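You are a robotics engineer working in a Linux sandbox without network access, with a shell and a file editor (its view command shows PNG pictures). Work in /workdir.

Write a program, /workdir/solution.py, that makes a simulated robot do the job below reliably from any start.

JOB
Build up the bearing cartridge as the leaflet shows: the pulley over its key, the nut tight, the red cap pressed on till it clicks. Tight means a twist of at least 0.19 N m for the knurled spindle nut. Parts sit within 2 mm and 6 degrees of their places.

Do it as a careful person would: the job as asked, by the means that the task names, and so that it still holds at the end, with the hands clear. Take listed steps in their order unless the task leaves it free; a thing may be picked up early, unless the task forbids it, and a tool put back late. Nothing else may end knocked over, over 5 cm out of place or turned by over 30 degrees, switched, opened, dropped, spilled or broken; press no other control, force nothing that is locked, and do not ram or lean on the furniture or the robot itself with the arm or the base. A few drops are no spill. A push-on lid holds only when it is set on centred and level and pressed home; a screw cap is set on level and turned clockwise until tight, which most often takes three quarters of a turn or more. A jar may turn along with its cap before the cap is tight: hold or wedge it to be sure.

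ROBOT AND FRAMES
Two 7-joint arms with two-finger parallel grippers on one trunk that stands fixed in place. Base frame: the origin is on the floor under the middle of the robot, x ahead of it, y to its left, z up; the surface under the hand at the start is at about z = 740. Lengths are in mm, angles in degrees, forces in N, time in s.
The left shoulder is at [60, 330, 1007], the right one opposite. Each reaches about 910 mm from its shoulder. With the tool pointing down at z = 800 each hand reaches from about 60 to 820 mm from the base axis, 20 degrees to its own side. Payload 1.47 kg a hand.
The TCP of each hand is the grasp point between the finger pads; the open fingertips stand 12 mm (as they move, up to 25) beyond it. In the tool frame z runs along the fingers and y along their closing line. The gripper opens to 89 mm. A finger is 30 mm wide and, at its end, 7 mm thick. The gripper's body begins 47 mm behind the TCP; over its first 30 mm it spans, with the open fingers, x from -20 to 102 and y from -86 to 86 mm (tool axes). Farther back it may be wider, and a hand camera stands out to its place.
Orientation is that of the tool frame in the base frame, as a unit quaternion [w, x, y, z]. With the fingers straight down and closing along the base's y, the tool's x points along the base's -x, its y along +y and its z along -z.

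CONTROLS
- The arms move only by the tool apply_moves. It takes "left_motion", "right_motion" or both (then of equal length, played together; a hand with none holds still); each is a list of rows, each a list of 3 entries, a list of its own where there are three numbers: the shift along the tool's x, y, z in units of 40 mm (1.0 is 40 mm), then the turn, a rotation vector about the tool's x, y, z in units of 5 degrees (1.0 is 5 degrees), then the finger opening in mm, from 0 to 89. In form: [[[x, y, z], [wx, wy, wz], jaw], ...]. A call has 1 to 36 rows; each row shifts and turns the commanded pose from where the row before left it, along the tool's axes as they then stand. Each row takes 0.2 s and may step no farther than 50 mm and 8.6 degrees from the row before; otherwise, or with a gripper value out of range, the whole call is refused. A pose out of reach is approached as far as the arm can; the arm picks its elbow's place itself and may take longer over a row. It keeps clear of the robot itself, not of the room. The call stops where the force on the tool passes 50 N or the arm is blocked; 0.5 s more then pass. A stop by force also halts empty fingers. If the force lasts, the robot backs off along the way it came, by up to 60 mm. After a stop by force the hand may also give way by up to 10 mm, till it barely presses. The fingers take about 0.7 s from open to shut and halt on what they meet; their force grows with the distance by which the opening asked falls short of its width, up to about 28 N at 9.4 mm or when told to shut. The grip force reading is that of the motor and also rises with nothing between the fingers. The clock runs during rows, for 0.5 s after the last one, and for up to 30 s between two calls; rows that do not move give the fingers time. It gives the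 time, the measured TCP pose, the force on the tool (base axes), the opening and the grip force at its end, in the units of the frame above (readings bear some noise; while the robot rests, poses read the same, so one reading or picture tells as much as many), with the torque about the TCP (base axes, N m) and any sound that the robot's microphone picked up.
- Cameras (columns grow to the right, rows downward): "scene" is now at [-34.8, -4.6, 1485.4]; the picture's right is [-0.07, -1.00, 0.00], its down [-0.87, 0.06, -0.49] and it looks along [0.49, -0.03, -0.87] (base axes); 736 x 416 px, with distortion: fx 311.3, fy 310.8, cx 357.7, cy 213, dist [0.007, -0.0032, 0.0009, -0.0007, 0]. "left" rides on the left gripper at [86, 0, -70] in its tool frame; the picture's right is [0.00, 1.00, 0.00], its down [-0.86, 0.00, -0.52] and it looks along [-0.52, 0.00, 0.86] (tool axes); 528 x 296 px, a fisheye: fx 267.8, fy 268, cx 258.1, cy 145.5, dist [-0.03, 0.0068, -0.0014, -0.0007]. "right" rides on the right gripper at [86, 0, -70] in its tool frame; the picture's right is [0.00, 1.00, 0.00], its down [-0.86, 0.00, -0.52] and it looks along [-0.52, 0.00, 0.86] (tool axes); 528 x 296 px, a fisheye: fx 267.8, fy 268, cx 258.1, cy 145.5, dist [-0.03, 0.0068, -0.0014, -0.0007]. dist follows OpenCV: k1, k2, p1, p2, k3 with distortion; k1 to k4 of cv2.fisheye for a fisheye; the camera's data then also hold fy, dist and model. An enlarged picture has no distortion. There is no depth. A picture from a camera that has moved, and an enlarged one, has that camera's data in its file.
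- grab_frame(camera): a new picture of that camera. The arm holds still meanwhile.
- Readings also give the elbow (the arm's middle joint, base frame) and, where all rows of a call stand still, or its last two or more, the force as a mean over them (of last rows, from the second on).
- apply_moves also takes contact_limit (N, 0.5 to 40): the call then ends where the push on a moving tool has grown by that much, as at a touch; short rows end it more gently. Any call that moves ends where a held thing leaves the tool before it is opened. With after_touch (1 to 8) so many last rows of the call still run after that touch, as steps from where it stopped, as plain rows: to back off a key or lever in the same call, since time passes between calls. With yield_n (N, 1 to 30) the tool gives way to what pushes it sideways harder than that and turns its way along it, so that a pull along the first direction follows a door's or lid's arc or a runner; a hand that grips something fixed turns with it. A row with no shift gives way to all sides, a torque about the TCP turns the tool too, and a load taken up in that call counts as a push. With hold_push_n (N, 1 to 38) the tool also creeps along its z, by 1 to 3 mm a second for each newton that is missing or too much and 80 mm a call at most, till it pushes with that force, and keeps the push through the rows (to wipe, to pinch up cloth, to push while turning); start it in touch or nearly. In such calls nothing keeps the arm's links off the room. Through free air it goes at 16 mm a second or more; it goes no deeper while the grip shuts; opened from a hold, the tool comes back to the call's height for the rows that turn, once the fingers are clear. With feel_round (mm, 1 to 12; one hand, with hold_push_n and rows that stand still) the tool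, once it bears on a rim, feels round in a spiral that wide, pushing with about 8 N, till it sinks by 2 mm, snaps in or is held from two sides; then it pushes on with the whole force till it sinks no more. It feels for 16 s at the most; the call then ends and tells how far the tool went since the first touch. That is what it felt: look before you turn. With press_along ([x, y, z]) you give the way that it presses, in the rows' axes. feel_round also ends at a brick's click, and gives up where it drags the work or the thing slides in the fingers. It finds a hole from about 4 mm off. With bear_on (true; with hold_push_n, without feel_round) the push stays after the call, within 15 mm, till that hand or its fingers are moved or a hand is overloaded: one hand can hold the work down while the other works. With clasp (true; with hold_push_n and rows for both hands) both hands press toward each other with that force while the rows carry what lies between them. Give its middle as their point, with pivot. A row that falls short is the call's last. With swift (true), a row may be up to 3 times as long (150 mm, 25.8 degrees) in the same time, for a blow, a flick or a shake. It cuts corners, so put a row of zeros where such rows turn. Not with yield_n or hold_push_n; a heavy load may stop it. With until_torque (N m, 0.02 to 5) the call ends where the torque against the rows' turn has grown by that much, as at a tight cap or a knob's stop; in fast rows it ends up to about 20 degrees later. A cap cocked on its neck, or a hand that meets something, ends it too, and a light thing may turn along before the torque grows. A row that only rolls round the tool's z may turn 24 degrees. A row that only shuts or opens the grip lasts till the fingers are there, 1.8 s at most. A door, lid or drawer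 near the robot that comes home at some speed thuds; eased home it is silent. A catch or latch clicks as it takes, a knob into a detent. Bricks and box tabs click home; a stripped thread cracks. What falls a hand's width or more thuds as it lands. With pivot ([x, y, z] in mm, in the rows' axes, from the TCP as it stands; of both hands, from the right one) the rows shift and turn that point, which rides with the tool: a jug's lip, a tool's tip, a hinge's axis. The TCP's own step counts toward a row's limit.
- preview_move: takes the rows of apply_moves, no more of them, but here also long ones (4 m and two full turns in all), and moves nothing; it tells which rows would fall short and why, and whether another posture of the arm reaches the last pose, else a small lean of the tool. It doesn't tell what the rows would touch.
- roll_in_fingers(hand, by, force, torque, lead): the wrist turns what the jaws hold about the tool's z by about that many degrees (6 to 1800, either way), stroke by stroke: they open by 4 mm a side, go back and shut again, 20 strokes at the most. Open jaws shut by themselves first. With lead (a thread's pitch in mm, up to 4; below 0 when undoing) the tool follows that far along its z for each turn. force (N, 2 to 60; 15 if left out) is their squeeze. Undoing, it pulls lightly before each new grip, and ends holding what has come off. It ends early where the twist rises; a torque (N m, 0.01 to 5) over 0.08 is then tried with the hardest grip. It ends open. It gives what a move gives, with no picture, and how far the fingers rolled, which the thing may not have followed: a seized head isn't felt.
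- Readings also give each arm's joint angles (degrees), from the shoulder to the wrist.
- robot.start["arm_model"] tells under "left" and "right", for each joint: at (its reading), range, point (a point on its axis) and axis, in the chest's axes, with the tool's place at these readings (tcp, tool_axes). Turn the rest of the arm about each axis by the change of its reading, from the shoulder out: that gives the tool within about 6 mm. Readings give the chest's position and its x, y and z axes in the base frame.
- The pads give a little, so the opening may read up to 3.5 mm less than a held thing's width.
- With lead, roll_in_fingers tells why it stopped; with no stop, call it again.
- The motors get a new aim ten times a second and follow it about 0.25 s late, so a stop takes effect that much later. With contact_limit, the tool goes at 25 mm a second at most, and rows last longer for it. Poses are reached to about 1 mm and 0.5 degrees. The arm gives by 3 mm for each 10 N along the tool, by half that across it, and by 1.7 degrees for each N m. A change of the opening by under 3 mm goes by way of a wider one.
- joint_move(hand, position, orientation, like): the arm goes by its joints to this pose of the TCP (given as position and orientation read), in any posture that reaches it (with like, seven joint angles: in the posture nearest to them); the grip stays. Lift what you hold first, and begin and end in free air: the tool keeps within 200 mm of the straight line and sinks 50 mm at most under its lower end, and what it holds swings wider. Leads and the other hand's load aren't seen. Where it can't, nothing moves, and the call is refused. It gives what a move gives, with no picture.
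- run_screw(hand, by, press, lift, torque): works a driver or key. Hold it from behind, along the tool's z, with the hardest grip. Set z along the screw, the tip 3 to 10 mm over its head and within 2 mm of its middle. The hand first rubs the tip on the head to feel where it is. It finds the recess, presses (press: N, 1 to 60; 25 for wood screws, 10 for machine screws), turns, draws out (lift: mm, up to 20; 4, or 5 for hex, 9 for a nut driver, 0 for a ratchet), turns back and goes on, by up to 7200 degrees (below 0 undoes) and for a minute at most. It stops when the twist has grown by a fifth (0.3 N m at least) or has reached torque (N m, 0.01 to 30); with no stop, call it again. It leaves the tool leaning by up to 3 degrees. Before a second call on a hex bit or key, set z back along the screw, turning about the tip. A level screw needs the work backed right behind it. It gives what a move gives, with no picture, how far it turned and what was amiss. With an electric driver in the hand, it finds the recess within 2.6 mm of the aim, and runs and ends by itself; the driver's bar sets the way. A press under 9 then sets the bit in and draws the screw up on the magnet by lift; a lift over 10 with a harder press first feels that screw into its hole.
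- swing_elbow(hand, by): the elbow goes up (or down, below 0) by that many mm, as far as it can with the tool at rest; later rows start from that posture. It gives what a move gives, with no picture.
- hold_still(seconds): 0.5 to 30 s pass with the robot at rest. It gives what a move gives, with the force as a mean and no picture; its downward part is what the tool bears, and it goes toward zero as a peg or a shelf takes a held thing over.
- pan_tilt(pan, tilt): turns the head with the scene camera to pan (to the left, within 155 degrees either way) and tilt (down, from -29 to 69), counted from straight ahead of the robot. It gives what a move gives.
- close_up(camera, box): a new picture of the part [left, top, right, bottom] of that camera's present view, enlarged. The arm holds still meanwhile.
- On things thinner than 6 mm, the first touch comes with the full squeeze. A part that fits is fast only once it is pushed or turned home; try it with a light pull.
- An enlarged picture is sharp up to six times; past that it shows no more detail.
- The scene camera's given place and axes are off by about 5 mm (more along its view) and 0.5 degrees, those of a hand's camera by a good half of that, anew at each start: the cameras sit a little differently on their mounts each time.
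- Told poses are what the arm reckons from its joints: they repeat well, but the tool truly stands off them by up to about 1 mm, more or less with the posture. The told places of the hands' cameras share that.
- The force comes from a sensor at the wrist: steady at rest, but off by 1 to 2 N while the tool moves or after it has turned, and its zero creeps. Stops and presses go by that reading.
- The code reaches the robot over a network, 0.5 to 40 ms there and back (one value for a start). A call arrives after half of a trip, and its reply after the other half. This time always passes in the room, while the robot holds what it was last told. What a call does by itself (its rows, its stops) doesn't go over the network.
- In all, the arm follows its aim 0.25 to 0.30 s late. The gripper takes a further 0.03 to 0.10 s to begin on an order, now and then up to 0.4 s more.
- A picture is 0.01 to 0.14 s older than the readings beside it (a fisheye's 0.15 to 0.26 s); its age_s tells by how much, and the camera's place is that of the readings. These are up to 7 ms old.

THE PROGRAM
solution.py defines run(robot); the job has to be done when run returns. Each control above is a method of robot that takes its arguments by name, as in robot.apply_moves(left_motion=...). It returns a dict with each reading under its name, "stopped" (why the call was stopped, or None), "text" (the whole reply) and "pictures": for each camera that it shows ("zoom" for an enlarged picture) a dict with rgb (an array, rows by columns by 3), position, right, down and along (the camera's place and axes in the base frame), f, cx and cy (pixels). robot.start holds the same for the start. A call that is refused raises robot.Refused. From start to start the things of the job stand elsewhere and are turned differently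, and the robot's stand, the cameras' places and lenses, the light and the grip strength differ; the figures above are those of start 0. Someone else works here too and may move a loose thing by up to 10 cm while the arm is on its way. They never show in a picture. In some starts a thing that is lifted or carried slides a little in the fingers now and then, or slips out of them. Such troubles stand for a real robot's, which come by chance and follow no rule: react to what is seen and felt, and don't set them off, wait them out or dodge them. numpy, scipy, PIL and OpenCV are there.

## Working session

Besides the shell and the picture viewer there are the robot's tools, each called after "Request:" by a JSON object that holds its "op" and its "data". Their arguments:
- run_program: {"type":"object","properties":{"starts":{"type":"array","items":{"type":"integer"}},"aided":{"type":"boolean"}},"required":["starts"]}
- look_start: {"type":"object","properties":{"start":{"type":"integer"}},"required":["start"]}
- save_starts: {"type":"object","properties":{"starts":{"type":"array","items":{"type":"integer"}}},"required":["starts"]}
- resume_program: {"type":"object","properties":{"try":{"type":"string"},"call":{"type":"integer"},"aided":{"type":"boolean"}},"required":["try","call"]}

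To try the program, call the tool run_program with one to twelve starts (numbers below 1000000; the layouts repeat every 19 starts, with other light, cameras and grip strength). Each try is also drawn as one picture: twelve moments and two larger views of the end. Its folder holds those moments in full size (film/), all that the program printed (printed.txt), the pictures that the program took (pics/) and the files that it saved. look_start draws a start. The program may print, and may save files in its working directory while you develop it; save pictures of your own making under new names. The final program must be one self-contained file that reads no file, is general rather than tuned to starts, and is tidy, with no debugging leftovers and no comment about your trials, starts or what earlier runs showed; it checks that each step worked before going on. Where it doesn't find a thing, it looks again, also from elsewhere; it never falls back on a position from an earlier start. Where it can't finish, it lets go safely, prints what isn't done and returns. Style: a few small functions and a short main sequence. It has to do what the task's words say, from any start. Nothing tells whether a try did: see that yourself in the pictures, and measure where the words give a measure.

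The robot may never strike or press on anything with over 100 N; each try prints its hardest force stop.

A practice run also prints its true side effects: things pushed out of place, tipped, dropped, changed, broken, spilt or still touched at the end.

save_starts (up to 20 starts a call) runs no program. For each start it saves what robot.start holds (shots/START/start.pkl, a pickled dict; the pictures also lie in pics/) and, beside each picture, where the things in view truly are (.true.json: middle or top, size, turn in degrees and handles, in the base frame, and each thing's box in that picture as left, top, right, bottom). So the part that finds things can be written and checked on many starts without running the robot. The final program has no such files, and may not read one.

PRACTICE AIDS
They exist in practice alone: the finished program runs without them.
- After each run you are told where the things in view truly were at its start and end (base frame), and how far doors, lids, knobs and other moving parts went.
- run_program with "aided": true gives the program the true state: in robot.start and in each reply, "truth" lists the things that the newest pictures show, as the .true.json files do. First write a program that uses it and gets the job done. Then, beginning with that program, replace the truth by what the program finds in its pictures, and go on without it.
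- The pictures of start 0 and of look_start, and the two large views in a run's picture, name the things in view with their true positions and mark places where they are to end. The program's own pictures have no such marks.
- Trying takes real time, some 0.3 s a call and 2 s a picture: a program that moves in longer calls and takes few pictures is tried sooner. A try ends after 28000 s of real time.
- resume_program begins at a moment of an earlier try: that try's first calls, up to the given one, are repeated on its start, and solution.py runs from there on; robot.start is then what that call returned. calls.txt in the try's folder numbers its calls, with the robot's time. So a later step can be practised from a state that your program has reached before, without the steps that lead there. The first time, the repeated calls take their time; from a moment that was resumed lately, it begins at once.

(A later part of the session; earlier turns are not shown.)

```bash
cd /workdir/dev && wc -l main.py && sed -n 1,430p main.py
```

```text
904 main.py
"""Builds up the bearing cartridge on its upright spindle.

The scene camera finds the parts, and a hand camera measures each one on the bench and again in
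the fingers. The lower parts are held from the side, so that the hand passes the spindle and
carries them right down to their seats; the upper ones are held from above.
Lengths are in mm and angles in degrees. The place of a part is the middle of its underside.
"""
from collections import Counter, namedtuple

import cv2
import numpy as np
from scipy.optimize import least_squares, minimize
from scipy.spatial.transform import Rotation

# ---------------------------------------------------------------- the parts

# face: (inner radius, outer radius, height) of a flat band in the part's colour.
# edges: (radius, height) of its further circular edges. grip: (width, height of the fingertips).
Kind = namedtuple("Kind", "name colour radius height face edges grip")
COVER = Kind("bearing cover", "black", 29, 10, (17.3, 28.5, 10), ((29, 9.5), (16.3, 9)), (58, 1))
BEARING = Kind("ball bearing", "orange", 23.5, 12, (16, 20.2, 12),
               ((23, 12), (13.4, 12), (12.6, 11.2)), (47, 1))
NARROW = Kind("narrow spacer", "steel", 16, 30, (13.4, 15.5, 30), ((16, 29.5), (12.6, 29.2)), (32, 12))
WIDE = Kind("wide spacer", "steel", 23, 30, (17.5, 22.5, 30), ((23, 29.5), (16.3, 28.8)), (46, 12))
HOUSING = Kind("spindle housing", "blue", 29, 67, (25.1, 28.3, 67), ((29, 66.3), (23.6, 65.5)), (58, 45))
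RING = Kind("brass ring", "brass", 16, 14, (13.4, 15.5, 14), ((16, 13.5), (12.6, 13.2)), (32, 2))
PULLEY = Kind("toothed pulley", "steel", 27, 18, (10.6, 27, 18), ((9.6, 17),), (52.5, 3.5))
DISC = Kind("encoder disc", "black", 25, 12, (10.6, 15.3, 12), ((21.5, 5), (24.8, 5), (9.6, 11)), (32, 6))
WASHER = Kind("thrust washer", "steel", 17, 8, (9, 16.5, 8), ((17, 7.5), (8.2, 7.2)), (34, 1))
NUT = Kind("spindle nut", "black", 19, 17, (9, 18.4, 17), ((8.2, 16.2),), (38, 4))
CAP = Kind("end cap", "red", 11, 20, (0, 10.5, 20), ((11, 19.5),), (22, 4))
FLANGE = Kind("spindle", "steel", 48, 16, (0, 47.6, 16), (), None)
TIP = Kind("spindle tip", "steel", 6, 176, (0, 4.9, 176), ((6, 174),), None)

# The leaflet's order, with the height of each seat over the bench.
STEPS = [(COVER, 16), (BEARING, 26), (BEARING, 38), (NARROW, 50), (WIDE, 50), (BEARING, 80),
         (HOUSING, 26), (RING, 92), (COVER, 93), (PULLEY, 106), (DISC, 124), (WASHER, 136),
         (NUT, 144), (CAP, 164)]

BENCH = 740.0
UP = np.array([0.0, 0.0, 1.0])
CARRY = TIP.height + 16           # height of a carried part over the bench
BACKWARD, UPRIGHT, LEANING, SIDEWAYS = -27, 0, 25, 63    # tilts of the hand from the vertical
DEEPEST_UPRIGHT = 100             # below this seat an upright hand's palm meets the spindle's tip


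class Trouble(Exception):
    """A step did not go as planned."""


# ---------------------------------------------------------------- pictures

def project(pic, points):
    """Pixels at which a picture shows points of the base frame."""
    rel = np.asarray(points, float) - pic["position"]
    x, y, z = (rel @ pic[axis] for axis in ("right", "down", "along"))
    if pic.get("model") == "fisheye":
        off_axis = np.hypot(x, y) + 1e-9
        angle = np.arctan2(off_axis, z)
        scale = angle * np.polyval([*pic["dist"][::-1], 1], angle ** 2) / off_axis
    else:
        scale = 1 / np.maximum(z, 1)
    return np.stack([pic["f"] * x * scale + pic["cx"], pic["f"] * y * scale + pic["cy"]], -1)


def sample(image, pic, points):
    """An image's values where its picture shows these points."""
    pixels = project(pic, points).astype(np.float32)
    values = cv2.remap(image, pixels.reshape(-1, *pixels.shape[-2:]), None, cv2.INTER_LINEAR,
                       borderMode=cv2.BORDER_REPLICATE)
    return values.reshape(pixels.shape[:-1] + image.shape[2:])


def tones(pic, blur=0.6):
    """The picture's colours as logarithms, whose differences don't depend on the light."""
    return cv2.GaussianBlur(np.log(pic["rgb"].astype(np.float32) + 20), (0, 0), blur)


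def remounted(pic, shift, turn=Rotation.identity()):
    """The picture with its camera shifted and turned."""
    axes = {axis: turn.apply(np.array(pic[axis])) for axis in ("right", "down", "along")}
    return {**pic, **axes, "position": pic["position"] + shift}


def close_up(robot, camera, view, points):
    """An enlarged picture of these points, given the camera's present whole view."""
    pixels, size = project(view, points), np.array(view["rgb"].shape[1::-1])
    low = np.clip(pixels.min(0), 0, size - 20)
    high = np.clip(pixels.max(0), low + 20, size)
    return robot.close_up(camera=camera, box=[int(v) for v in (*low, *high)])["pictures"]["zoom"]


def heading(angle):
    angle = np.radians(angle)
    return np.stack([np.cos(angle), np.sin(angle), np.zeros_like(angle)], -1)


def wrapped(angle):
    return (angle + 180) % 360 - 180


def circle(radius, height, count=60):
    return radius * heading(np.linspace(0, 360, count, endpoint=False)) + height * UP


def lattice(*axes):
    return np.stack(np.meshgrid(*axes, indexing="ij"), -1).astype(float)


def edges_of(kind):
    inner, outer, height = kind.face
    return [(radius, height) for radius in (inner, outer) if radius] + list(kind.edges)


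def contrast(image, pic, one_side, other_side):
    """How well (0 to 1) an edge shows between two rows of points."""
    step = np.linalg.norm(sample(image, pic, one_side) - sample(image, pic, other_side), axis=-1)
    return (step / (step + 0.4)).mean(-1)


def locate(pic, kind, guess, reach, hinge=None):
    """Fits a part's edges to a close picture, within reach (x, y, z) of the guess.

    Gives its place, its lean about the hinge axis (if there is one) and how well it fits.
    """
    pixels_per_mm = pic["f"] / ((guess + kind.height * UP - pic["position"]) @ pic["along"])
    free = np.flatnonzero([*reach, hinge is not None])
    shifts = lattice(*(np.linspace(-r, r, 2 * round(r / 0.7) + 1) for r in reach)).reshape(-1, 1, 3)
    bounds = (np.append(guess, 0) + np.outer([-1, 1], np.append(reach, 9) + 1)).T[free]
    pose = None
    for gap in (0.6, 0.25):
        image = tones(pic, max(0.7, 0.6 * gap * pixels_per_mm))
        sides = [np.vstack([circle(r + d, h) for r, h in edges_of(kind)]) for d in (-gap, gap)]
        if pose is None:
            best = contrast(image, pic, *(guess + shifts + side for side in sides)).argmax()
            pose = np.append(guess + shifts[best, 0], 0)

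        def misfit(values):
            pose[free] = values
            lean = Rotation.from_rotvec(pose[3] * (UP if hinge is None else hinge), degrees=True)
            return -contrast(image, pic, *(pose[:3] + lean.apply(side) for side in sides))

        simplex = pose[free] + gap * np.eye(len(free) + 1, len(free), -1)
        fit = -misfit(minimize(misfit, pose[free], method="Nelder-Mead", bounds=bounds,
                               options={"initial_simplex": simplex, "xatol": 0.01}).x)
    return pose[:3], pose[3], fit


def turned(points, angles):
    """The points turned about the vertical by each of the angles."""
    return points @ Rotation.from_rotvec(np.outer(-angles, UP), degrees=True).as_matrix()


def key_direction(pics, foot):
    """Where the spindle's dark key points; it lies midway between two of the six dark bolts."""
    angles = np.arange(0, 360, 0.5)
    key = lattice([10, 12], np.linspace(-2.8, 2.8, 5), np.linspace(110, 121, 6)).reshape(-1, 3)
    bolts = np.vstack([39 * heading(a) + circle(3.4, FLANGE.height, 12) for a in range(30, 360, 60)])
    light = sum(sample(tones(pic), pic, foot + turned(marks, angles)).mean((1, 2))
                for pic in pics for marks in (key, bolts))
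    return angles[light.argmin()]


def keyway_direction(pic, place):
    """Where the slot in the pulley's bore points."""
    def outline(grow):
        flanks = lattice(np.linspace(10.3, 12, 5), [-3.2 - grow, 3.2 + grow], PULLEY.height)
        end = lattice(12.5 + grow, np.linspace(-2.7, 2.7, 8), PULLEY.height)
        return place + turned(np.vstack([flanks.reshape(-1, 3), end.reshape(-1, 3)]), angles)

    angles = np.arange(0, 360, 0.5)
    fits = sum(contrast(tones(pic, 1), pic, outline(-gap), outline(gap)) for gap in (0.25, 0.6))
    return angles[fits.argmax()]


def locate_fallen(pic, kind, guess):
    """Fits a part that lies on its side; gives the spot under its middle, its axis and how well it fits."""
    image = tones(pic, 1.5)
    spots = guess + lattice(np.arange(-18, 18.1, 0.9), np.arange(-18, 18.1, 0.9), 0).reshape(-1, 1, 3)
    sight = guess + kind.radius * UP - pic["position"]

    def outline(direction, grow):
        frame = attitude(direction, 90)
        view = frame.inv().apply(sight)
        rim, half = circle(kind.radius + grow, 0, 32), (kind.height / 2 + grow) * np.sign(view[2]) * UP
        flank = rim[np.argmin(abs(rim @ view))]
        lines = [side * flank + share * half for side in (-1, 1) for share in np.linspace(-1, 1, 12)]
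        bore = circle(max(kind.face[0] - 0.6, 0) - grow, 0, 24) - half
        return spots + kind.radius * UP + frame.apply(np.vstack([rim - half, rim[rim @ view < 0] + half, bore, lines]))

    directions = np.arange(0, 180, 5)
    fits = np.array([contrast(image, pic, outline(d, -0.8), outline(d, 0.8)) for d in directions])
    direction, spot = np.unravel_index(fits.argmax(), fits.shape)
    return spots[spot, 0], directions[direction], fits.max()


# ---------------------------------------------------------------- the bench from above

MAP = lattice(np.arange(150, 950), np.arange(-680, 680), BENCH)[:, :, 0]    # one cell per mm


def top_view(pics):
    """Pictures from one viewpoint laid on the map, as tones relative to the wood's."""
    layers, margins = [], []
    for pic in pics:
        pixels = project(pic, MAP)
        layers.append(sample(tones(pic), pic, MAP))
        margins.append(np.minimum(pixels, pic["rgb"].shape[1::-1] - pixels).min(-1))
    top = np.choose(np.argmax(margins, 0)[..., None], layers)
    shown = top[np.max(margins, 0) > 0][::7]
    warmth = shown[:, 0] - shown[:, 2]
    return top - np.median(shown[warmth >= np.percentile(warmth, 85) - 0.2], 0)


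def colour_masks(top):
    red, green, blue = top.transpose(2, 0, 1)
    light, cool = top.mean(-1), blue - red
    return {"steel": (cool > 0.25) & (cool < 1.1) & (light > -0.55),
            "black": (cool > 0.2) & (cool < 1.1) & (light < -0.25),
            "blue": cool > 1.1,
            "brass": (green - blue > 0.2) & (red - green < 0.25),
            "orange": (red - green > 0.15) & (cool < -0.1) & (blue - green < 0.2),
            "red": (red - green > 0.45) & (blue - green > 0.15),
            "wood": (abs(red - green) < 0.12) & (abs(blue - green) < 0.14) & (light > -0.5)}


def at_height(layer, eye, height):
    """A layer of the top view, shrunk so that things of this height lie over their own feet."""
    grow = (eye[2] - BENCH) / (eye[2] - BENCH - height)
    row, column = (eye - MAP[0, 0])[:2] * (1 - grow)
    return cv2.warpAffine(layer.astype(np.float32), np.array([[grow, 0, column], [0, grow, row]]), layer.shape[::-1],
                          flags=cv2.INTER_LINEAR | cv2.WARP_INVERSE_MAP, borderMode=cv2.BORDER_REPLICATE)


def edge_field(top):
    """Edge directions as the cosine and sine of the doubled angle, fading out for weak edges."""
    across, down = (cv2.Sobel(top, -1, *order, scale=1 / 8) for order in ((1, 0), (0, 1)))
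    power = (across ** 2 + down ** 2).sum(-1) + 0.04 ** 2
    return (across ** 2 - down ** 2).sum(-1) / power, (2 * across * down).sum(-1) / power


def likeness(kind, top, masks, field, eye):
    """A map of how much (0 to 1) each place looks like this part, by its colour and its edges."""
    down, across = np.mgrid[-58:59, -58:59]
    radius, angle = np.hypot(across, down), 2 * np.arctan2(down, across)

    def mean(layer, inner, outer, height, weight=1):
        band = (radius >= inner) & (radius <= outer)
        return cv2.filter2D(at_height(layer, eye, height), -1, band * weight / band.sum())

    inner, outer, height = kind.face
    tests = [mean(masks[kind.colour], *kind.face) / 0.7,
             mean(masks["wood"], kind.radius + 5, kind.radius + 9, 0) / 0.4]
    if kind.colour == "steel" and inner:
        blue = top[..., 2]
        tests += [(mean(blue, *kind.face) - mean(blue, r - 1, r + 1, height)) / 0.2 for r in (inner - 3, outer + 3)]
    rims = [abs(sum(mean(layer, r - 0.8, r + 0.8, h, wave(angle)) for layer, wave in zip(field, (np.cos, np.sin))))
            for r, h in edges_of(kind)[:3]]
    return np.min(tests, 0).clip(0, 1) * np.min(rims, 0)


def find_parts(pics, kinds):
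    """Likely places of these kinds of part, as (likeness, kind, place)."""
    top = top_view(pics)
    masks, field = colour_masks(top), edge_field(top)
    found = []
    for kind in kinds:
        score = likeness(kind, top, masks, field, pics[0]["position"])
        peaks = (score > 0.3) & (score == cv2.dilate(score, np.ones((21, 21))))
        found += [(value, kind, place) for value, place in zip(score[peaks], MAP[peaks])]
    return found


def choose_parts(found, wanted, foot):
    """The likeliest finds that don't overlap, no more than wanted of each kind, as (kind, place).

    Clearly seen bearings go first, as their rings look like spacers.
    """
    chosen, room = [], Counter(wanted)
    for score, kind, place in sorted(found, key=lambda find: (find[1] is not BEARING or find[0] < 0.5, -find[0])):
        apart = (np.linalg.norm(place - spot) > 0.8 * (kind.radius + other.radius)
                 for other, spot in chosen + [(FLANGE, foot)])
        if score > 0.42 and room[kind] > 0 and all(apart):
            chosen.append((kind, place))
            room[kind] -= 1
    return chosen


def find_clutter(pics, parts, foot):
    """Whatever is neither bench, upright part nor spindle: a mask, and columns (x, y, radius, height).

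    Tall things are set back as they rise, the way the leaflet leans.
    """
    eye = pics[0]["position"]
    covered = ~colour_masks(top_view(pics))["wood"]
    other = covered.astype(np.uint8)
    known = [(place, kind.radius, kind.height) for kind, place in parts + [(FLANGE, foot)]]
    for place, radius, height in known + [(foot, HOUSING.radius, 136), (foot, NUT.radius, CARRY)]:
        for grow in (eye[2] - BENCH) / (eye[2] - BENCH - np.linspace(0, height, 12)):
            row, column = (eye + grow * (place - eye) - MAP[0, 0])[:2]
            cv2.circle(other, (int(column), int(row)), int(grow * radius + 6), 0, -1)
    busy = cv2.morphologyEx(other, cv2.MORPH_OPEN, np.ones((9, 9), np.uint8))
    front = np.argmax(covered.mean(1) < 0.6) + 10
    busy[:front] = busy[front:front + 80].all(0)
    tall = np.mean([at_height(covered, eye, height) for height in range(0, 200, 10)], 0) > 0.9
    columns = []
    for mask, setback, height in ((busy, 0, 85), (busy & tall, 35, 150), (busy & tall, 65, 280)):
        cells = cv2.dilate(mask, np.ones((5, 5), np.uint8))[::8, ::8]
        rim = cells > cv2.erode(cells, np.ones((3, 3), np.uint8))
        rim[::3, ::3] |= cells[::3, ::3] > 0
        columns += [(x + setback, y, 4, height) for x, y, _ in MAP[::8, ::8][rim]]
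    return other, columns


# ---------------------------------------------------------------- the arms

def attitude(yaw, tilt):
    """The tool's rotation with its camera toward yaw and its fingers swung that way by tilt."""
    return Rotation.from_euler("ZXY", [yaw, 180, tilt], degrees=True)


def fingertip(opening):
    """How far the fingertips stand beyond the TCP."""
    return np.sqrt(55 ** 2 - (opening / 2 - 9) ** 2) - 30


def hold_point(kind, tilt):
    """The place of a gripped part in the tool frame; tilted fingers hold by their lower corners."""
    width, lift = kind.grip
    corner = np.array([-15.0 * np.sign(tilt), 0, fingertip(width)])
    ahead = {BACKWARD: -3, UPRIGHT: 0, LEANING: 3, SIDEWAYS: -2}[tilt]
    return corner + attitude(0, tilt).inv().apply([ahead, 0, -lift])


class Arm:
    """One arm. It moves its point: a place in the tool frame, mostly that of the held part."""

    def __init__(self, robot, side):
        self.robot, self.side, self.reply = robot, side, robot.start
        self.shoulder = np.array([60.0, 330 if side == "left" else -330, BENCH])
        self.point, self.yaw, self.tilt, self.opening = np.zeros(3), 0, 0, 89
        self.lens, self.camera_error = robot.start["pictures"][side], np.zeros(6)
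        self.foot = None      # of the spindle, as this arm reckons it
        self.origin = None    # the place, yaw and tilt of the last grip

    def read(self, name):
        return np.array(self.reply[f"{self.side}_{name}"], float)

    @property
    def rotation(self):
        return Rotation.from_quat(np.roll(self.read("orientation"), -1))

    @property
    def place(self):
        return self.read("position") + self.rotation.apply(self.point)

    def bearing(self, place):
        """The direction of a place from the shoulder."""
        return np.degrees(np.arctan2(*(place - self.shoulder)[1::-1]))

    def call(self, control, **options):
        self.reply = getattr(self.robot, control)(hand=self.side, **options)
        return self.reply

    def play(self, rows, **options):
        """Plays rows of (shift, turn) in the tool's axes; tells whether they all ran."""
        rows = [[list(np.divide(shift, 40)), list(np.divide(turn, 5)), float(self.opening)]
                for shift, turn in rows]
        for first in range(0, len(rows), 36):
            self.reply = self.robot.apply_moves(**{f"{self.side}_motion": rows[first:first + 36]}, **options)
            if self.reply["stopped"]:
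                return False
        return True

    def rest(self, rows=1, **options):
        return self.play([(np.zeros(3), np.zeros(3))] * rows, **options)

    def set_fingers(self, opening):
        self.opening = opening
        self.rest()

    def move(self, place, yaw=None, tilt=None, speed=150, **options):
        """Takes the point straight to a place; tells whether nothing stopped it."""
        rows, tcp, rotation = [], self.read("position"), self.rotation
        if (attitude(self.yaw, self.tilt) * rotation.inv()).magnitude() > np.radians(2.5):
            true_yaw, _, lean = (rotation * attitude(0, 0)).as_euler("ZXY", degrees=True)
            self.yaw, self.tilt = self.yaw + wrapped(true_yaw - self.yaw), -lean
        start = np.array([*self.place, self.yaw, self.tilt])
        end = np.array([*place, self.yaw if yaw is None else yaw, self.tilt if tilt is None else tilt])
        way = end - start
        count = int(max(np.linalg.norm(way[:3]) / (0.2 * speed), np.linalg.norm(way[3:]) / 5)) + 1
        shares = np.arange(1, count + 1) / count
        if not options:
            shares = (1 - np.cos(np.pi * shares)) / 2
        for pose in start + np.outer(shares, way):
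            turned_to = attitude(*pose[3:])
            moved_to = pose[:3] - turned_to.apply(self.point)
            rows.append((rotation.inv().apply(moved_to - tcp), (rotation.inv() * turned_to).as_rotvec(degrees=True)))
            tcp, rotation = moved_to, turned_to
        self.yaw, self.tilt = end[3:]
        return self.play(rows, **options)

    def go(self, place, yaw=None, tilt=None):
        """A move through free air."""
        if not self.move(place, yaw, tilt):
            raise Trouble(f"the {self.side} arm stopped: {self.reply['stopped']}")

    def settle(self, place, yaw=None, tilt=None):
        """A move through free air that ends as exactly as the arm can."""
        for _ in range(4):
            self.go(place, yaw, tilt)
            if np.abs(self.place - place).max() < 0.6:
                return
        if np.abs(self.place - place).max() > 2:
            raise Trouble(f"the {self.side} arm falls short")

    def travel(self, place, yaw, tilt, height=CARRY):
        """Goes over a place. It crosses the bench near the spindle or in front of it, clear of the leaflet."""
        if self.place[2] < BENCH + CARRY - 3:
            self.go(over(self.place))
        back = self.foot[0] + 110
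        if self.place[0] > back:
            self.go(over([back, self.place[1]]))
        if place[0] > back:
            self.go(over([back, place[1]]), yaw, tilt)
        self.go(over(place, height), yaw, tilt)

    def come_to_middle(self, swing):
        """Goes upright over the middle of the bench. A hand turned there before it tilts keeps the elbow up."""
        middle = self.shoulder * [7, 0.2, 1]
```

```bash
cd /workdir/dev && sed -n 430,900p main.py
```

```text
        middle = self.shoulder * [7, 0.2, 1]
        self.travel(middle, self.bearing(middle) + swing, UPRIGHT, 280)

    def park(self):
        """Goes to the resting posture, high over the bench and out of the scene camera's way."""
        rest = self.shoulder + [340, 0, 480]
        if self.foot is not None:
            if np.linalg.norm(self.read("position") - rest) < 20:
                return
            self.come_to_middle(self.yaw - self.bearing(self.place))
        self.call("joint_move", position=list(rest), orientation=[0, 1, 0, 0], like=[0, -20, 0, 100, 0, 100, 0])
        self.point, self.yaw, self.tilt = np.zeros(3), 0, 0

    def corrected(self, pic, rotation, error):
        turn = Rotation.from_rotvec(rotation.apply(error[3:]), degrees=True)
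        return remounted(pic, rotation.apply(error[:3]), turn)

    def look(self, points):
        """A close picture of these points from the hand's camera."""
        mount = self.rotation.apply([[86, 0, -70], [0, 1, 0], [-0.856, 0, -0.517], [-0.517, 0, 0.856]])
        view = {**self.lens, **dict(zip(("position", "right", "down", "along"), mount))}
        pic = close_up(self.robot, self.side, remounted(view, self.read("position")), points)
        return self.corrected(pic, self.rotation, self.camera_error)


def over(place, height=CARRY):
    return np.array([place[0], place[1], BENCH + height])


def calibrate(arm, guess):
    """Views the spindle from all round, to learn where it stands and how the hand's camera sits."""
    views = []
    for swing, tilt, height in ((-110, 0, 215), (-50, SIDEWAYS, 215), (0, 0, 260), (50, SIDEWAYS, 215), (110, 0, 215)):
        arm.go(over(guess, height), arm.bearing(guess) + swing, tilt)
        arm.rest()
        reach = 8 if views else 28
        pic = arm.look(guess + np.vstack([circle(FLANGE.radius + reach, FLANGE.height), circle(8 + reach, TIP.height)]))
        flange = locate(pic, FLANGE, guess, (reach, reach, 0))[0]
        flange, _, fit = locate(pic, FLANGE, flange, (3, 3, 6))
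        if fit > 0.25:
            guess = guess if views else over(flange, 0)
            views.append((pic, arm.rotation, flange, locate(pic, TIP, flange, (2.5, 2.5, 0))[0]))
    if len(views) < 4:
        raise Trouble("the hand's camera does not make out the spindle")

    def misfits(values):
        error, foot = values[:6], values[6:]
        out = [error[:3] / 15, error[3:], [(foot[2] - BENCH) / 3]]
        for pic, rotation, flange, tip in views:
            true = arm.corrected(pic, rotation, error)
            for seen, top in ((tip, TIP.height * UP), (flange, FLANGE.height * UP)):
                distance = np.linalg.norm(foot + top - true["position"])
                out.append((project(true, foot + top) - project(pic, seen + top)) * distance / pic["f"])
            out.append([(distance - np.linalg.norm(flange + top - pic["position"])) / 2])
        return np.concatenate(out)

    values = least_squares(misfits, np.append(np.zeros(6), guess), loss="soft_l1", f_scale=0.3).x
    arm.camera_error, arm.foot = values[:6], values[6:]
    arm.park()
    return [arm.corrected(pic, rotation, arm.camera_error) for pic, rotation, _, _ in views]


# ---------------------------------------------------------------- the cell

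class Cell:
    """The robot and what it knows of the bench."""

    def __init__(self, robot):
        self.robot = robot
        self.arms = [Arm(robot, "left"), Arm(robot, "right")]
        self.view, self.scene_error = None, np.zeros(3)
        self.foot, self.key = None, None
        self.parts, self.clutter, self.clutter_masks = [], [], []

    def aim_head(self, pan, tilt):
        self.robot.pan_tilt(pan=pan, tilt=tilt)
        self.robot.hold_still(seconds=0.5)
        self.view = self.robot.grab_frame(camera="scene")["pictures"]["scene"]

    def look(self, points):
        return remounted(close_up(self.robot, "scene", self.view, points), self.scene_error)

    def look_at_bench(self):
        return [self.look(lattice(xs, ys, BENCH).reshape(-1, 3))
                for xs in ((470, 950), (150, 490)) for ys in ((-680, 15), (-15, 680))]

    def find_spindle(self):
        for pan, tilt in ((0, 55), (15, 48), (-15, 62)):
            self.aim_head(pan, tilt)
            found = find_parts(self.look_at_bench(), [FLANGE])
            if found:
                break
        else:
            raise Trouble("the spindle is not to be seen")
        seen = max(found, key=lambda find: find[0])[2]
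        pics = [pic for arm in self.arms for pic in calibrate(arm, seen)]
        self.foot = np.mean([arm.foot for arm in self.arms], 0)
        self.key = key_direction(pics, self.foot)
        self.scene_error = self.foot - seen

    def survey(self, wanted):
        """Finds the wanted parts; the hands look for those that the scene camera misses."""
        pics = self.look_at_bench()
        found = find_parts(pics, set(wanted))
        for arm in self.arms:
            if len(choose_parts(found, wanted, self.foot)) < len(wanted):
                found += find_parts(self.look_from_side(arm), set(wanted))
        self.parts = choose_parts(found, wanted, self.foot)
        mask, self.clutter = find_clutter(pics, self.parts, self.foot)
        self.clutter_masks = self.clutter_masks[:1] + [mask]

    def find_fallen(self, kind):
        """Looks for a part on its side where something new lies; gives the spot and its axis."""
        new = self.clutter_masks[-1] > cv2.dilate(self.clutter_masks[0], np.ones((5, 5), np.uint8))
        density = cv2.GaussianBlur(new.astype(np.float32), (0, 0), kind.radius / 2)
        seen = MAP[np.unravel_index(density.argmax(), density.shape)]
        sight = seen - self.view["position"]
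        guess = over(seen + sight * kind.radius / sight[2], 0)
        spot, axis, fit = locate_fallen(self.look(seen + circle(kind.radius + 40, 0)), kind, guess)
        if density.max() < 0.3 or fit < 0.2:
            raise Trouble(f"no {kind.name} is to be seen")
        self.clutter = [c for c in self.clutter if np.hypot(*(seen[:2] - c[:2])) > kind.radius + kind.height / 2 + 12]
        return spot, axis

    def look_from_side(self, arm):
        """Pictures of the bench on this arm's side and behind the spindle."""
        side = np.sign(arm.shoulder[1])
        arm.go(self.foot + [-70, 170 * side, 330], 0, LEANING)
        arm.rest()
        pics = [arm.look(self.foot + lattice(xs, side * np.array(ys), 0).reshape(-1, 3))
                for xs, ys in (((-150, 280), (150, 500)), ((-150, 280), (-100, 200)), ((30, 280), (-110, 110)))]
        arm.park()
        return pics

    def obstacles(self, but=None, spindle=True):
        """All that stands in the hand's way, as columns (x, y, radius, height)."""
        columns = self.clutter + [(*arm.shoulder[:2], 90, 400) for arm in self.arms]
        columns += [(*place[:2], kind.radius, kind.height) for kind, place in self.parts if place is not but]
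        if spindle:
            columns += [(*self.foot[:2], radius, height) for radius, height in ((48, 16), (29, 136), (19, 185))]
        return np.array(columns)

    def free_spots(self, kind, place):
        """Spots on the bench with room for a part, the nearest to its place first."""
        spots = self.foot + lattice(np.arange(-170, 71, 40), np.arange(-360, 361, 40), 0).reshape(-1, 3)
        obstacles = self.obstacles(place)
        gaps = (np.linalg.norm(spots[:, None, :2] - obstacles[:, :2], axis=-1) - obstacles[:, 2]).min(1)
        return sorted(spots[gaps > kind.radius + 25], key=lambda spot: np.linalg.norm(spot - place))

    def find_on_spindle(self, kind, seat):
        """The place of a part on the spindle, at its seat or higher, or None if it isn't there."""
        pic = self.look(self.foot + np.vstack([circle(60, 0), circle(20, CARRY)]))
        foot = locate(pic, FLANGE, self.foot, (8, 8, 0))[0]
        span = (TIP.height - seat) / 2 + 2
        place, _, fit = locate(pic, kind, foot + (seat + span - 4) * UP, (0, 0, span))
        return place if fit > 0.16 else None

    def find_axis(self, arm):
        """The spindle's foot as an arm reckons it in its present posture. The spindle may have slid."""
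        pic = arm.look(arm.foot + circle(20, TIP.height))
        foot, _, fit = locate(pic, TIP, arm.foot, (4, 4, 0))
        if fit < 0.25:
            return arm.foot
        slide = foot - arm.foot
        if np.linalg.norm(slide) > 1:
            for owner in (self, *self.arms):
                owner.foot = owner.foot + slide
        return foot


# ---------------------------------------------------------------- choosing a grip

Grip = namedtuple("Grip", "room arm yaw tilt end_yaw end_tilt")
NO_GRIP = Grip(-np.inf, None, 0, 0, 0, 0)
ENOUGH_ROOM = 6


def hand_spheres(kind):
    """The opened hand and its wrist as spheres (x, y, z, radius) in the tool frame."""
    half, tip = kind.grip[0] / 2 + 7, fingertip(kind.grip[0])
    side = [(x, half + radius - 1, z, radius) for x in (-10, 0, 10)
            for z, radius in ((tip - 4, 5), (tip - 13, 6), (tip - 24, 8), (tip - 38, 11))]
    side += [(0, half + 24, tip - 60, 18), (0, half + 30, tip - 80, 18), (0, 50, -85, 24),
             (0, 30, -65, 21), (0, 22, -95, 32), (0, 14, -125, 40)]
    middle = [(0, 0, -65, 21), (92, 0, -80, 28), (62, 0, -108, 18), (0, 0, -165, 44), (0, 0, -205, 50),
              (0, 0, -250, 75)]
    return np.array(side + [(x, -y, z, radius) for x, y, z, radius in side] + middle)


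def room_for_hand(kind, place, yaw, tilt, obstacles):
    """The least gap between the obstacles and a hand that grips a part at this place."""
    spheres = hand_spheres(kind)
    centres = place + attitude(yaw, tilt).apply(spheres[:, :3] - hold_point(kind, tilt))
    beside = np.linalg.norm(centres[:, None, :2] - obstacles[:, :2], axis=-1) - obstacles[:, 2]
    above = centres[:, 2:] - BENCH - obstacles[:, 3]
    return (np.hypot(beside.clip(0), above.clip(0)) - spheres[:, 3:]).min()


def postures(tilt):
    """Ranges of the hand's yaw, from the arm's own direction, within which the wrist turns smoothly."""
    if tilt == SIDEWAYS:
        return [np.arange(42, 101, 6), -np.arange(42, 101, 6)]
    return [np.arange(-155 + tilt, 156 - tilt, 5)]


def rate_yaws(arm, kind, place, tilt, swings, obstacles):
    """Each yaw at which the arm reaches a part there, with the room left, less a little for strain."""
    rated = []
    for swing in swings:
        yaw = arm.bearing(place) + swing
        wrist = np.linalg.norm((place - arm.shoulder - 262 * np.sin(np.radians(tilt)) * heading(yaw))[:2])
        cramped = tilt == SIDEWAYS and (wrist < 345 or np.linalg.norm((place - arm.shoulder)[:2]) < 390)
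        if 245 < wrist < 675 and not cramped:
            strain = abs(abs(swing) - tilt) / 100 + abs(wrist - 450) / 100
            rated.append((min(room_for_hand(kind, place, yaw, tilt, obstacles), 22) - strain, yaw))
    return rated


def plan_grip(cell, kind, place, goal, tilt, end_tilt=None, allowed=lambda arm, yaw, end_yaw: True):
    """The roomiest of the allowed grips that take a part from its place to the goal."""
    end_tilt = tilt if end_tilt is None else end_tilt
    here, there = (cell.obstacles(place, np.linalg.norm((spot - cell.foot)[:2]) > 20) for spot in (place, goal))
    grips = [NO_GRIP]
    for arm in cell.arms:
        for swings in postures(max(tilt, end_tilt)):
            ends = rate_yaws(arm, kind, goal, end_tilt, swings, there)
            grips += [Grip(min(room, end_room) + (room + end_room) / 20, arm, yaw, tilt, end_yaw, end_tilt)
                      for room, yaw in rate_yaws(arm, kind, place, tilt, swings, here)
                      for end_room, end_yaw in ends if allowed(arm, yaw, end_yaw)]
    return max(grips, key=lambda grip: grip.room)


def plan_detour(cell, kind, place, goal, ways):
    """The best of some ways to move a part to a free spot, from where it can go on to the goal."""
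    options = [(-np.inf, NO_GRIP, None)]
    for spot in cell.free_spots(kind, place):
        onward = plan_grip(cell, kind, spot, goal, tilt_for(goal)).room
        if onward > ENOUGH_ROOM:
            for way in ways:
                grip = plan_grip(cell, kind, place, spot, *way)
                options.append((min(grip.room, onward - 4, 14) - grip.tilt / 40, grip, spot))
        if max(option[0] for option in options) > 12 or len(options) > 60:
            break
    return max(options, key=lambda option: option[0])[1:]


def tilt_for(goal):
    return SIDEWAYS if goal[2] < BENCH + DEEPEST_UPRIGHT else UPRIGHT


# ---------------------------------------------------------------- handling

def approach(grip, kind, place):
    """Brings the open hand from its rest to a place high over a part."""
    if grip.room < -4:
        raise Trouble(f"there is no room to grip the {kind.name}")
    arm = grip.arm
    arm.point, arm.opening = hold_point(kind, grip.tilt), kind.grip[0] + 14
    swing = grip.yaw - arm.bearing(place)
    arm.come_to_middle(90 * np.sign(swing) if grip.tilt == SIDEWAYS else swing)
    arm.travel(place, grip.yaw, grip.tilt)
    return arm


def inspect(arm, kind, place):
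    """Lowers the open hand to just over a part; gives its exact place and a picture of it."""
    for height, reach in ((90, 12), (kind.height - kind.grip[1] + 12, 5)):
        arm.go(place + height * UP)
        arm.rest()
        pic = arm.look(place + circle(kind.radius + reach + 2, kind.height))
        place, _, fit = locate(pic, kind, place, (reach, reach, 0))
        if fit < 0.25:
            raise Trouble(f"the {kind.name} is not where it was seen")
    return place, pic


def check_held(arm, kind):
    if abs(arm.read("width") - kind.grip[0]) > 3:
        raise Trouble(f"the {kind.name} is not well in the fingers")


def grasp(arm, kind, place):
    arm.settle(place + (kind.height - kind.grip[1] + 10) * UP)
    if not arm.move(place, speed=20, contact_limit=5) and arm.place[2] > place[2] + 2:
        raise Trouble(f"the hand met something on its way down to the {kind.name}")
    arm.settle(place)
    arm.set_fingers(kind.grip[0] - 12)
    arm.origin = (place, arm.yaw, arm.tilt)
    check_held(arm, kind)


def let_go(arm):
    arm.set_fingers(min(arm.read("width") + 12, 89))


def set_down(arm, spot, yaw, tilt):
    if np.linalg.norm((arm.place - spot)[:2]) > 3 or arm.place[2] > BENCH + 30:
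        arm.travel(spot, yaw, tilt)
        arm.go(over(spot, 30))
    arm.move(over(spot, -6), speed=12, contact_limit=4)
    let_go(arm)


def stand_up(cell, kind, goal):
    """Grips a fallen part across its axis, and sets it upright with a quarter turn of the hand."""
    place, axis = cell.find_fallen(kind)
    lying = kind._replace(height=2 * kind.radius, grip=(kind.grip[0], max(kind.radius - 12, 1)))

    def along_axis(arm, yaw, end_yaw):
        return abs(wrapped(2 * (yaw - axis))) <= 6

    ways = [(SIDEWAYS, BACKWARD, along_axis), (BACKWARD, SIDEWAYS, along_axis)]
    grip, spot = plan_detour(cell, lying, place, goal, ways)
    if grip.room < 2:
        grip, spot = plan_detour(cell, lying, place, goal, [(tilt, tilt, along_axis) for tilt in (UPRIGHT, LEANING)])
    arm = approach(grip, lying, place)
    grasp(arm, lying, place)
    arm.come_to_middle(np.copysign(90, grip.yaw - arm.bearing(place)))
    if grip.end_tilt != grip.tilt:
        arm.point += attitude(0, grip.tilt).inv().apply(kind.radius * UP)
        arm.point -= attitude(0, grip.end_tilt).inv().apply(kind.height / 2 * UP)
    set_down(arm, spot, grip.end_yaw, grip.end_tilt)


def pick_up(cell, kind, places, goal):
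    """Grips the handiest part of this kind, after moving it out of a tight spot if need be."""
    tilt = tilt_for(goal)
    grip, place = max(((plan_grip(cell, kind, place, goal, tilt), place) for place in places), key=lambda o: o[0].room)
    if grip.room < ENOUGH_ROOM:
        first, spot = plan_detour(cell, kind, place, goal, [(UPRIGHT,), (LEANING,), (SIDEWAYS,)])
        if first.room > grip.room + 3:
            arm = approach(first, kind, place)
            grasp(arm, kind, inspect(arm, kind, place)[0])
            set_down(arm, spot, first.end_yaw, first.end_tilt)
            arm.park()
            place[:] = spot
            grip = plan_grip(cell, kind, place, goal, tilt)
    arm = approach(grip, kind, place)
    exact, pic = inspect(arm, kind, place)
    if kind is PULLEY:
        turn = cell.key - keyway_direction(pic, exact)
        grip = plan_grip(cell, kind, place, goal, tilt,
                         allowed=lambda other, yaw, end_yaw: other is arm and abs(wrapped(yaw + turn - end_yaw)) <= 3)
        arm.travel(exact, grip.yaw, tilt)
        exact, _ = inspect(arm, kind, exact)
    grasp(arm, kind, exact)
    return grip


def line_up(cell, grip, kind):
    """Measures the held part beside the spindle's tip, then holds it just over the tip."""
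    arm, yaw = grip.arm, grip.end_yaw
    arm.travel(arm.foot - (kind.radius + 0.6 * kind.height + 25) * heading(yaw), yaw, grip.tilt)
    arm.rest()
    check_held(arm, kind)
    pic = arm.look(arm.place + circle(kind.radius + 9, kind.height))
    place, lean, fit = locate(pic, kind, arm.place, (6, 6, 6), hinge=arm.rotation.apply([0, 1, 0]))
    if fit < 0.25 or abs(lean) > 9:
        raise Trouble(f"the {kind.name} has slid in the fingers")
    arm.point = arm.rotation.inv().apply(place - arm.read("position"))
    if kind is PULLEY:
        yaw += wrapped(cell.key - keyway_direction(pic, place))
    axis = cell.find_axis(arm)
    arm.go(over(axis), yaw, arm.tilt - lean * (1 if abs(lean) > 3 else 0.5))
    arm.settle(over(axis, TIP.height + 4))
    return axis


def lower(arm, goal, force):
    """Lowers the held part toward the goal till it meets something, giving way to side forces."""
    at_rest = arm.read("wrist_force")
    for _ in range(12):
        give = (arm.read("wrist_force") - at_rest) * 0.3
        height = max(arm.place[2] - 20, goal[2])
        if not arm.move(over(goal + give, height - BENCH), speed=15, contact_limit=force) or height == goal[2]:
            return


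def slide_on(arm, kind, goal, slack=1.2):
    """Lowers the held part to within slack of the goal, easing it aside or round wherever it catches."""
    aim, yaw = goal, arm.yaw
    turns = iter(np.outer(np.arange(2, 17, 2), [1, -1]).flat)
    for attempt in range(1, 16):
        lower(arm, aim - 1.5 * UP, 8)
        check_held(arm, kind)
        if arm.place[2] < goal[2] + slack:
            return
        if kind is PULLEY and arm.place[2] < goal[2] + 20:
            arm.go(arm.place + 2 * UP, yaw + next(turns))
        else:
            aim = goal + 0.65 * np.sqrt(attempt) * heading(137.5 * attempt)
            arm.go(over(aim, arm.place[2] - BENCH + 2.5))
    raise Trouble(f"the {kind.name} catches on the spindle")


def screw_on(arm, kind, goal):
    slide_on(arm, kind, goal, slack=12)
    for _ in range(3):
        reply = arm.call("roll_in_fingers", by=1800, lead=1.5, torque=0.3)
        if reply["stopped"]:
            break
    arm.look(arm.foot + circle(60, 100))
    arm.set_fingers(20)
    arm.play([(np.zeros(3), 0.5 * UP)] * 20, until_torque=0.25)
    arm.look(arm.foot + circle(60, 100))


def press_on(arm, kind, goal):
    slide_on(arm, kind, goal, slack=5)
    arm.move(over(arm.place, goal[2] - BENCH - 14), speed=5, contact_limit=35)


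def mount(cell, kind, seat, remaining, stuck):
    """One go at a step; tells whether it got as far as fitting the part."""
    goal = cell.foot + seat * UP
    cell.survey(remaining + [kind] * (stuck is None))
    places = [place for other, place in cell.parts if other is kind]
    if stuck is not None:
        grip = plan_grip(cell, kind, stuck, goal, tilt_for(goal))
        arm = approach(grip, kind, stuck)
        axis = arm.foot
        grasp(arm, kind, over(axis, stuck[2] - BENCH + 1))
    elif places:
        grip = pick_up(cell, kind, places, goal)
        axis = line_up(cell, grip, kind)
    else:
        stand_up(cell, kind, goal)
        return False
    {NUT: screw_on, CAP: press_on}.get(kind, slide_on)(grip.arm, kind, axis + seat * UP)
    let_go(grip.arm)
    return True


def clear_hands(cell):
    """Parks both arms. A part still held stays on the spindle, or goes back where it was."""
    for arm in cell.arms:
        arm.rest()
        if arm.read("width") > arm.opening + 3:
            if np.linalg.norm((arm.place - arm.foot)[:2]) < 10 and arm.place[2] < BENCH + TIP.height - 5:
                let_go(arm)
            else:
                set_down(arm, *arm.origin)
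        arm.park()


def do_step(cell, step):
    """Works at a step till the part is seen on its seat; tells whether it came to that."""
    kind, seat = STEPS[step]
    place = None
    for _ in range(6):
        try:
            fitted = mount(cell, kind, seat, [later for later, _ in STEPS[step + 1:]], place)
        except Trouble as trouble:
            print(f"Step {step + 1}: {trouble}.")
            fitted = False
        clear_hands(cell)
        place = cell.find_on_spindle(kind, seat)
        if place is not None and place[2] < cell.foot[2] + seat + 3.5 and (fitted or kind not in (NUT, CAP)):
            return True
    return False


def build(cell, first=0):
    for step in range(first, len(STEPS)):
        if not do_step(cell, step):
            print("Not done:", ", ".join(kind.name for kind, _ in STEPS[step:]))
            return
    print("The cartridge is built.")


def run(robot):
```

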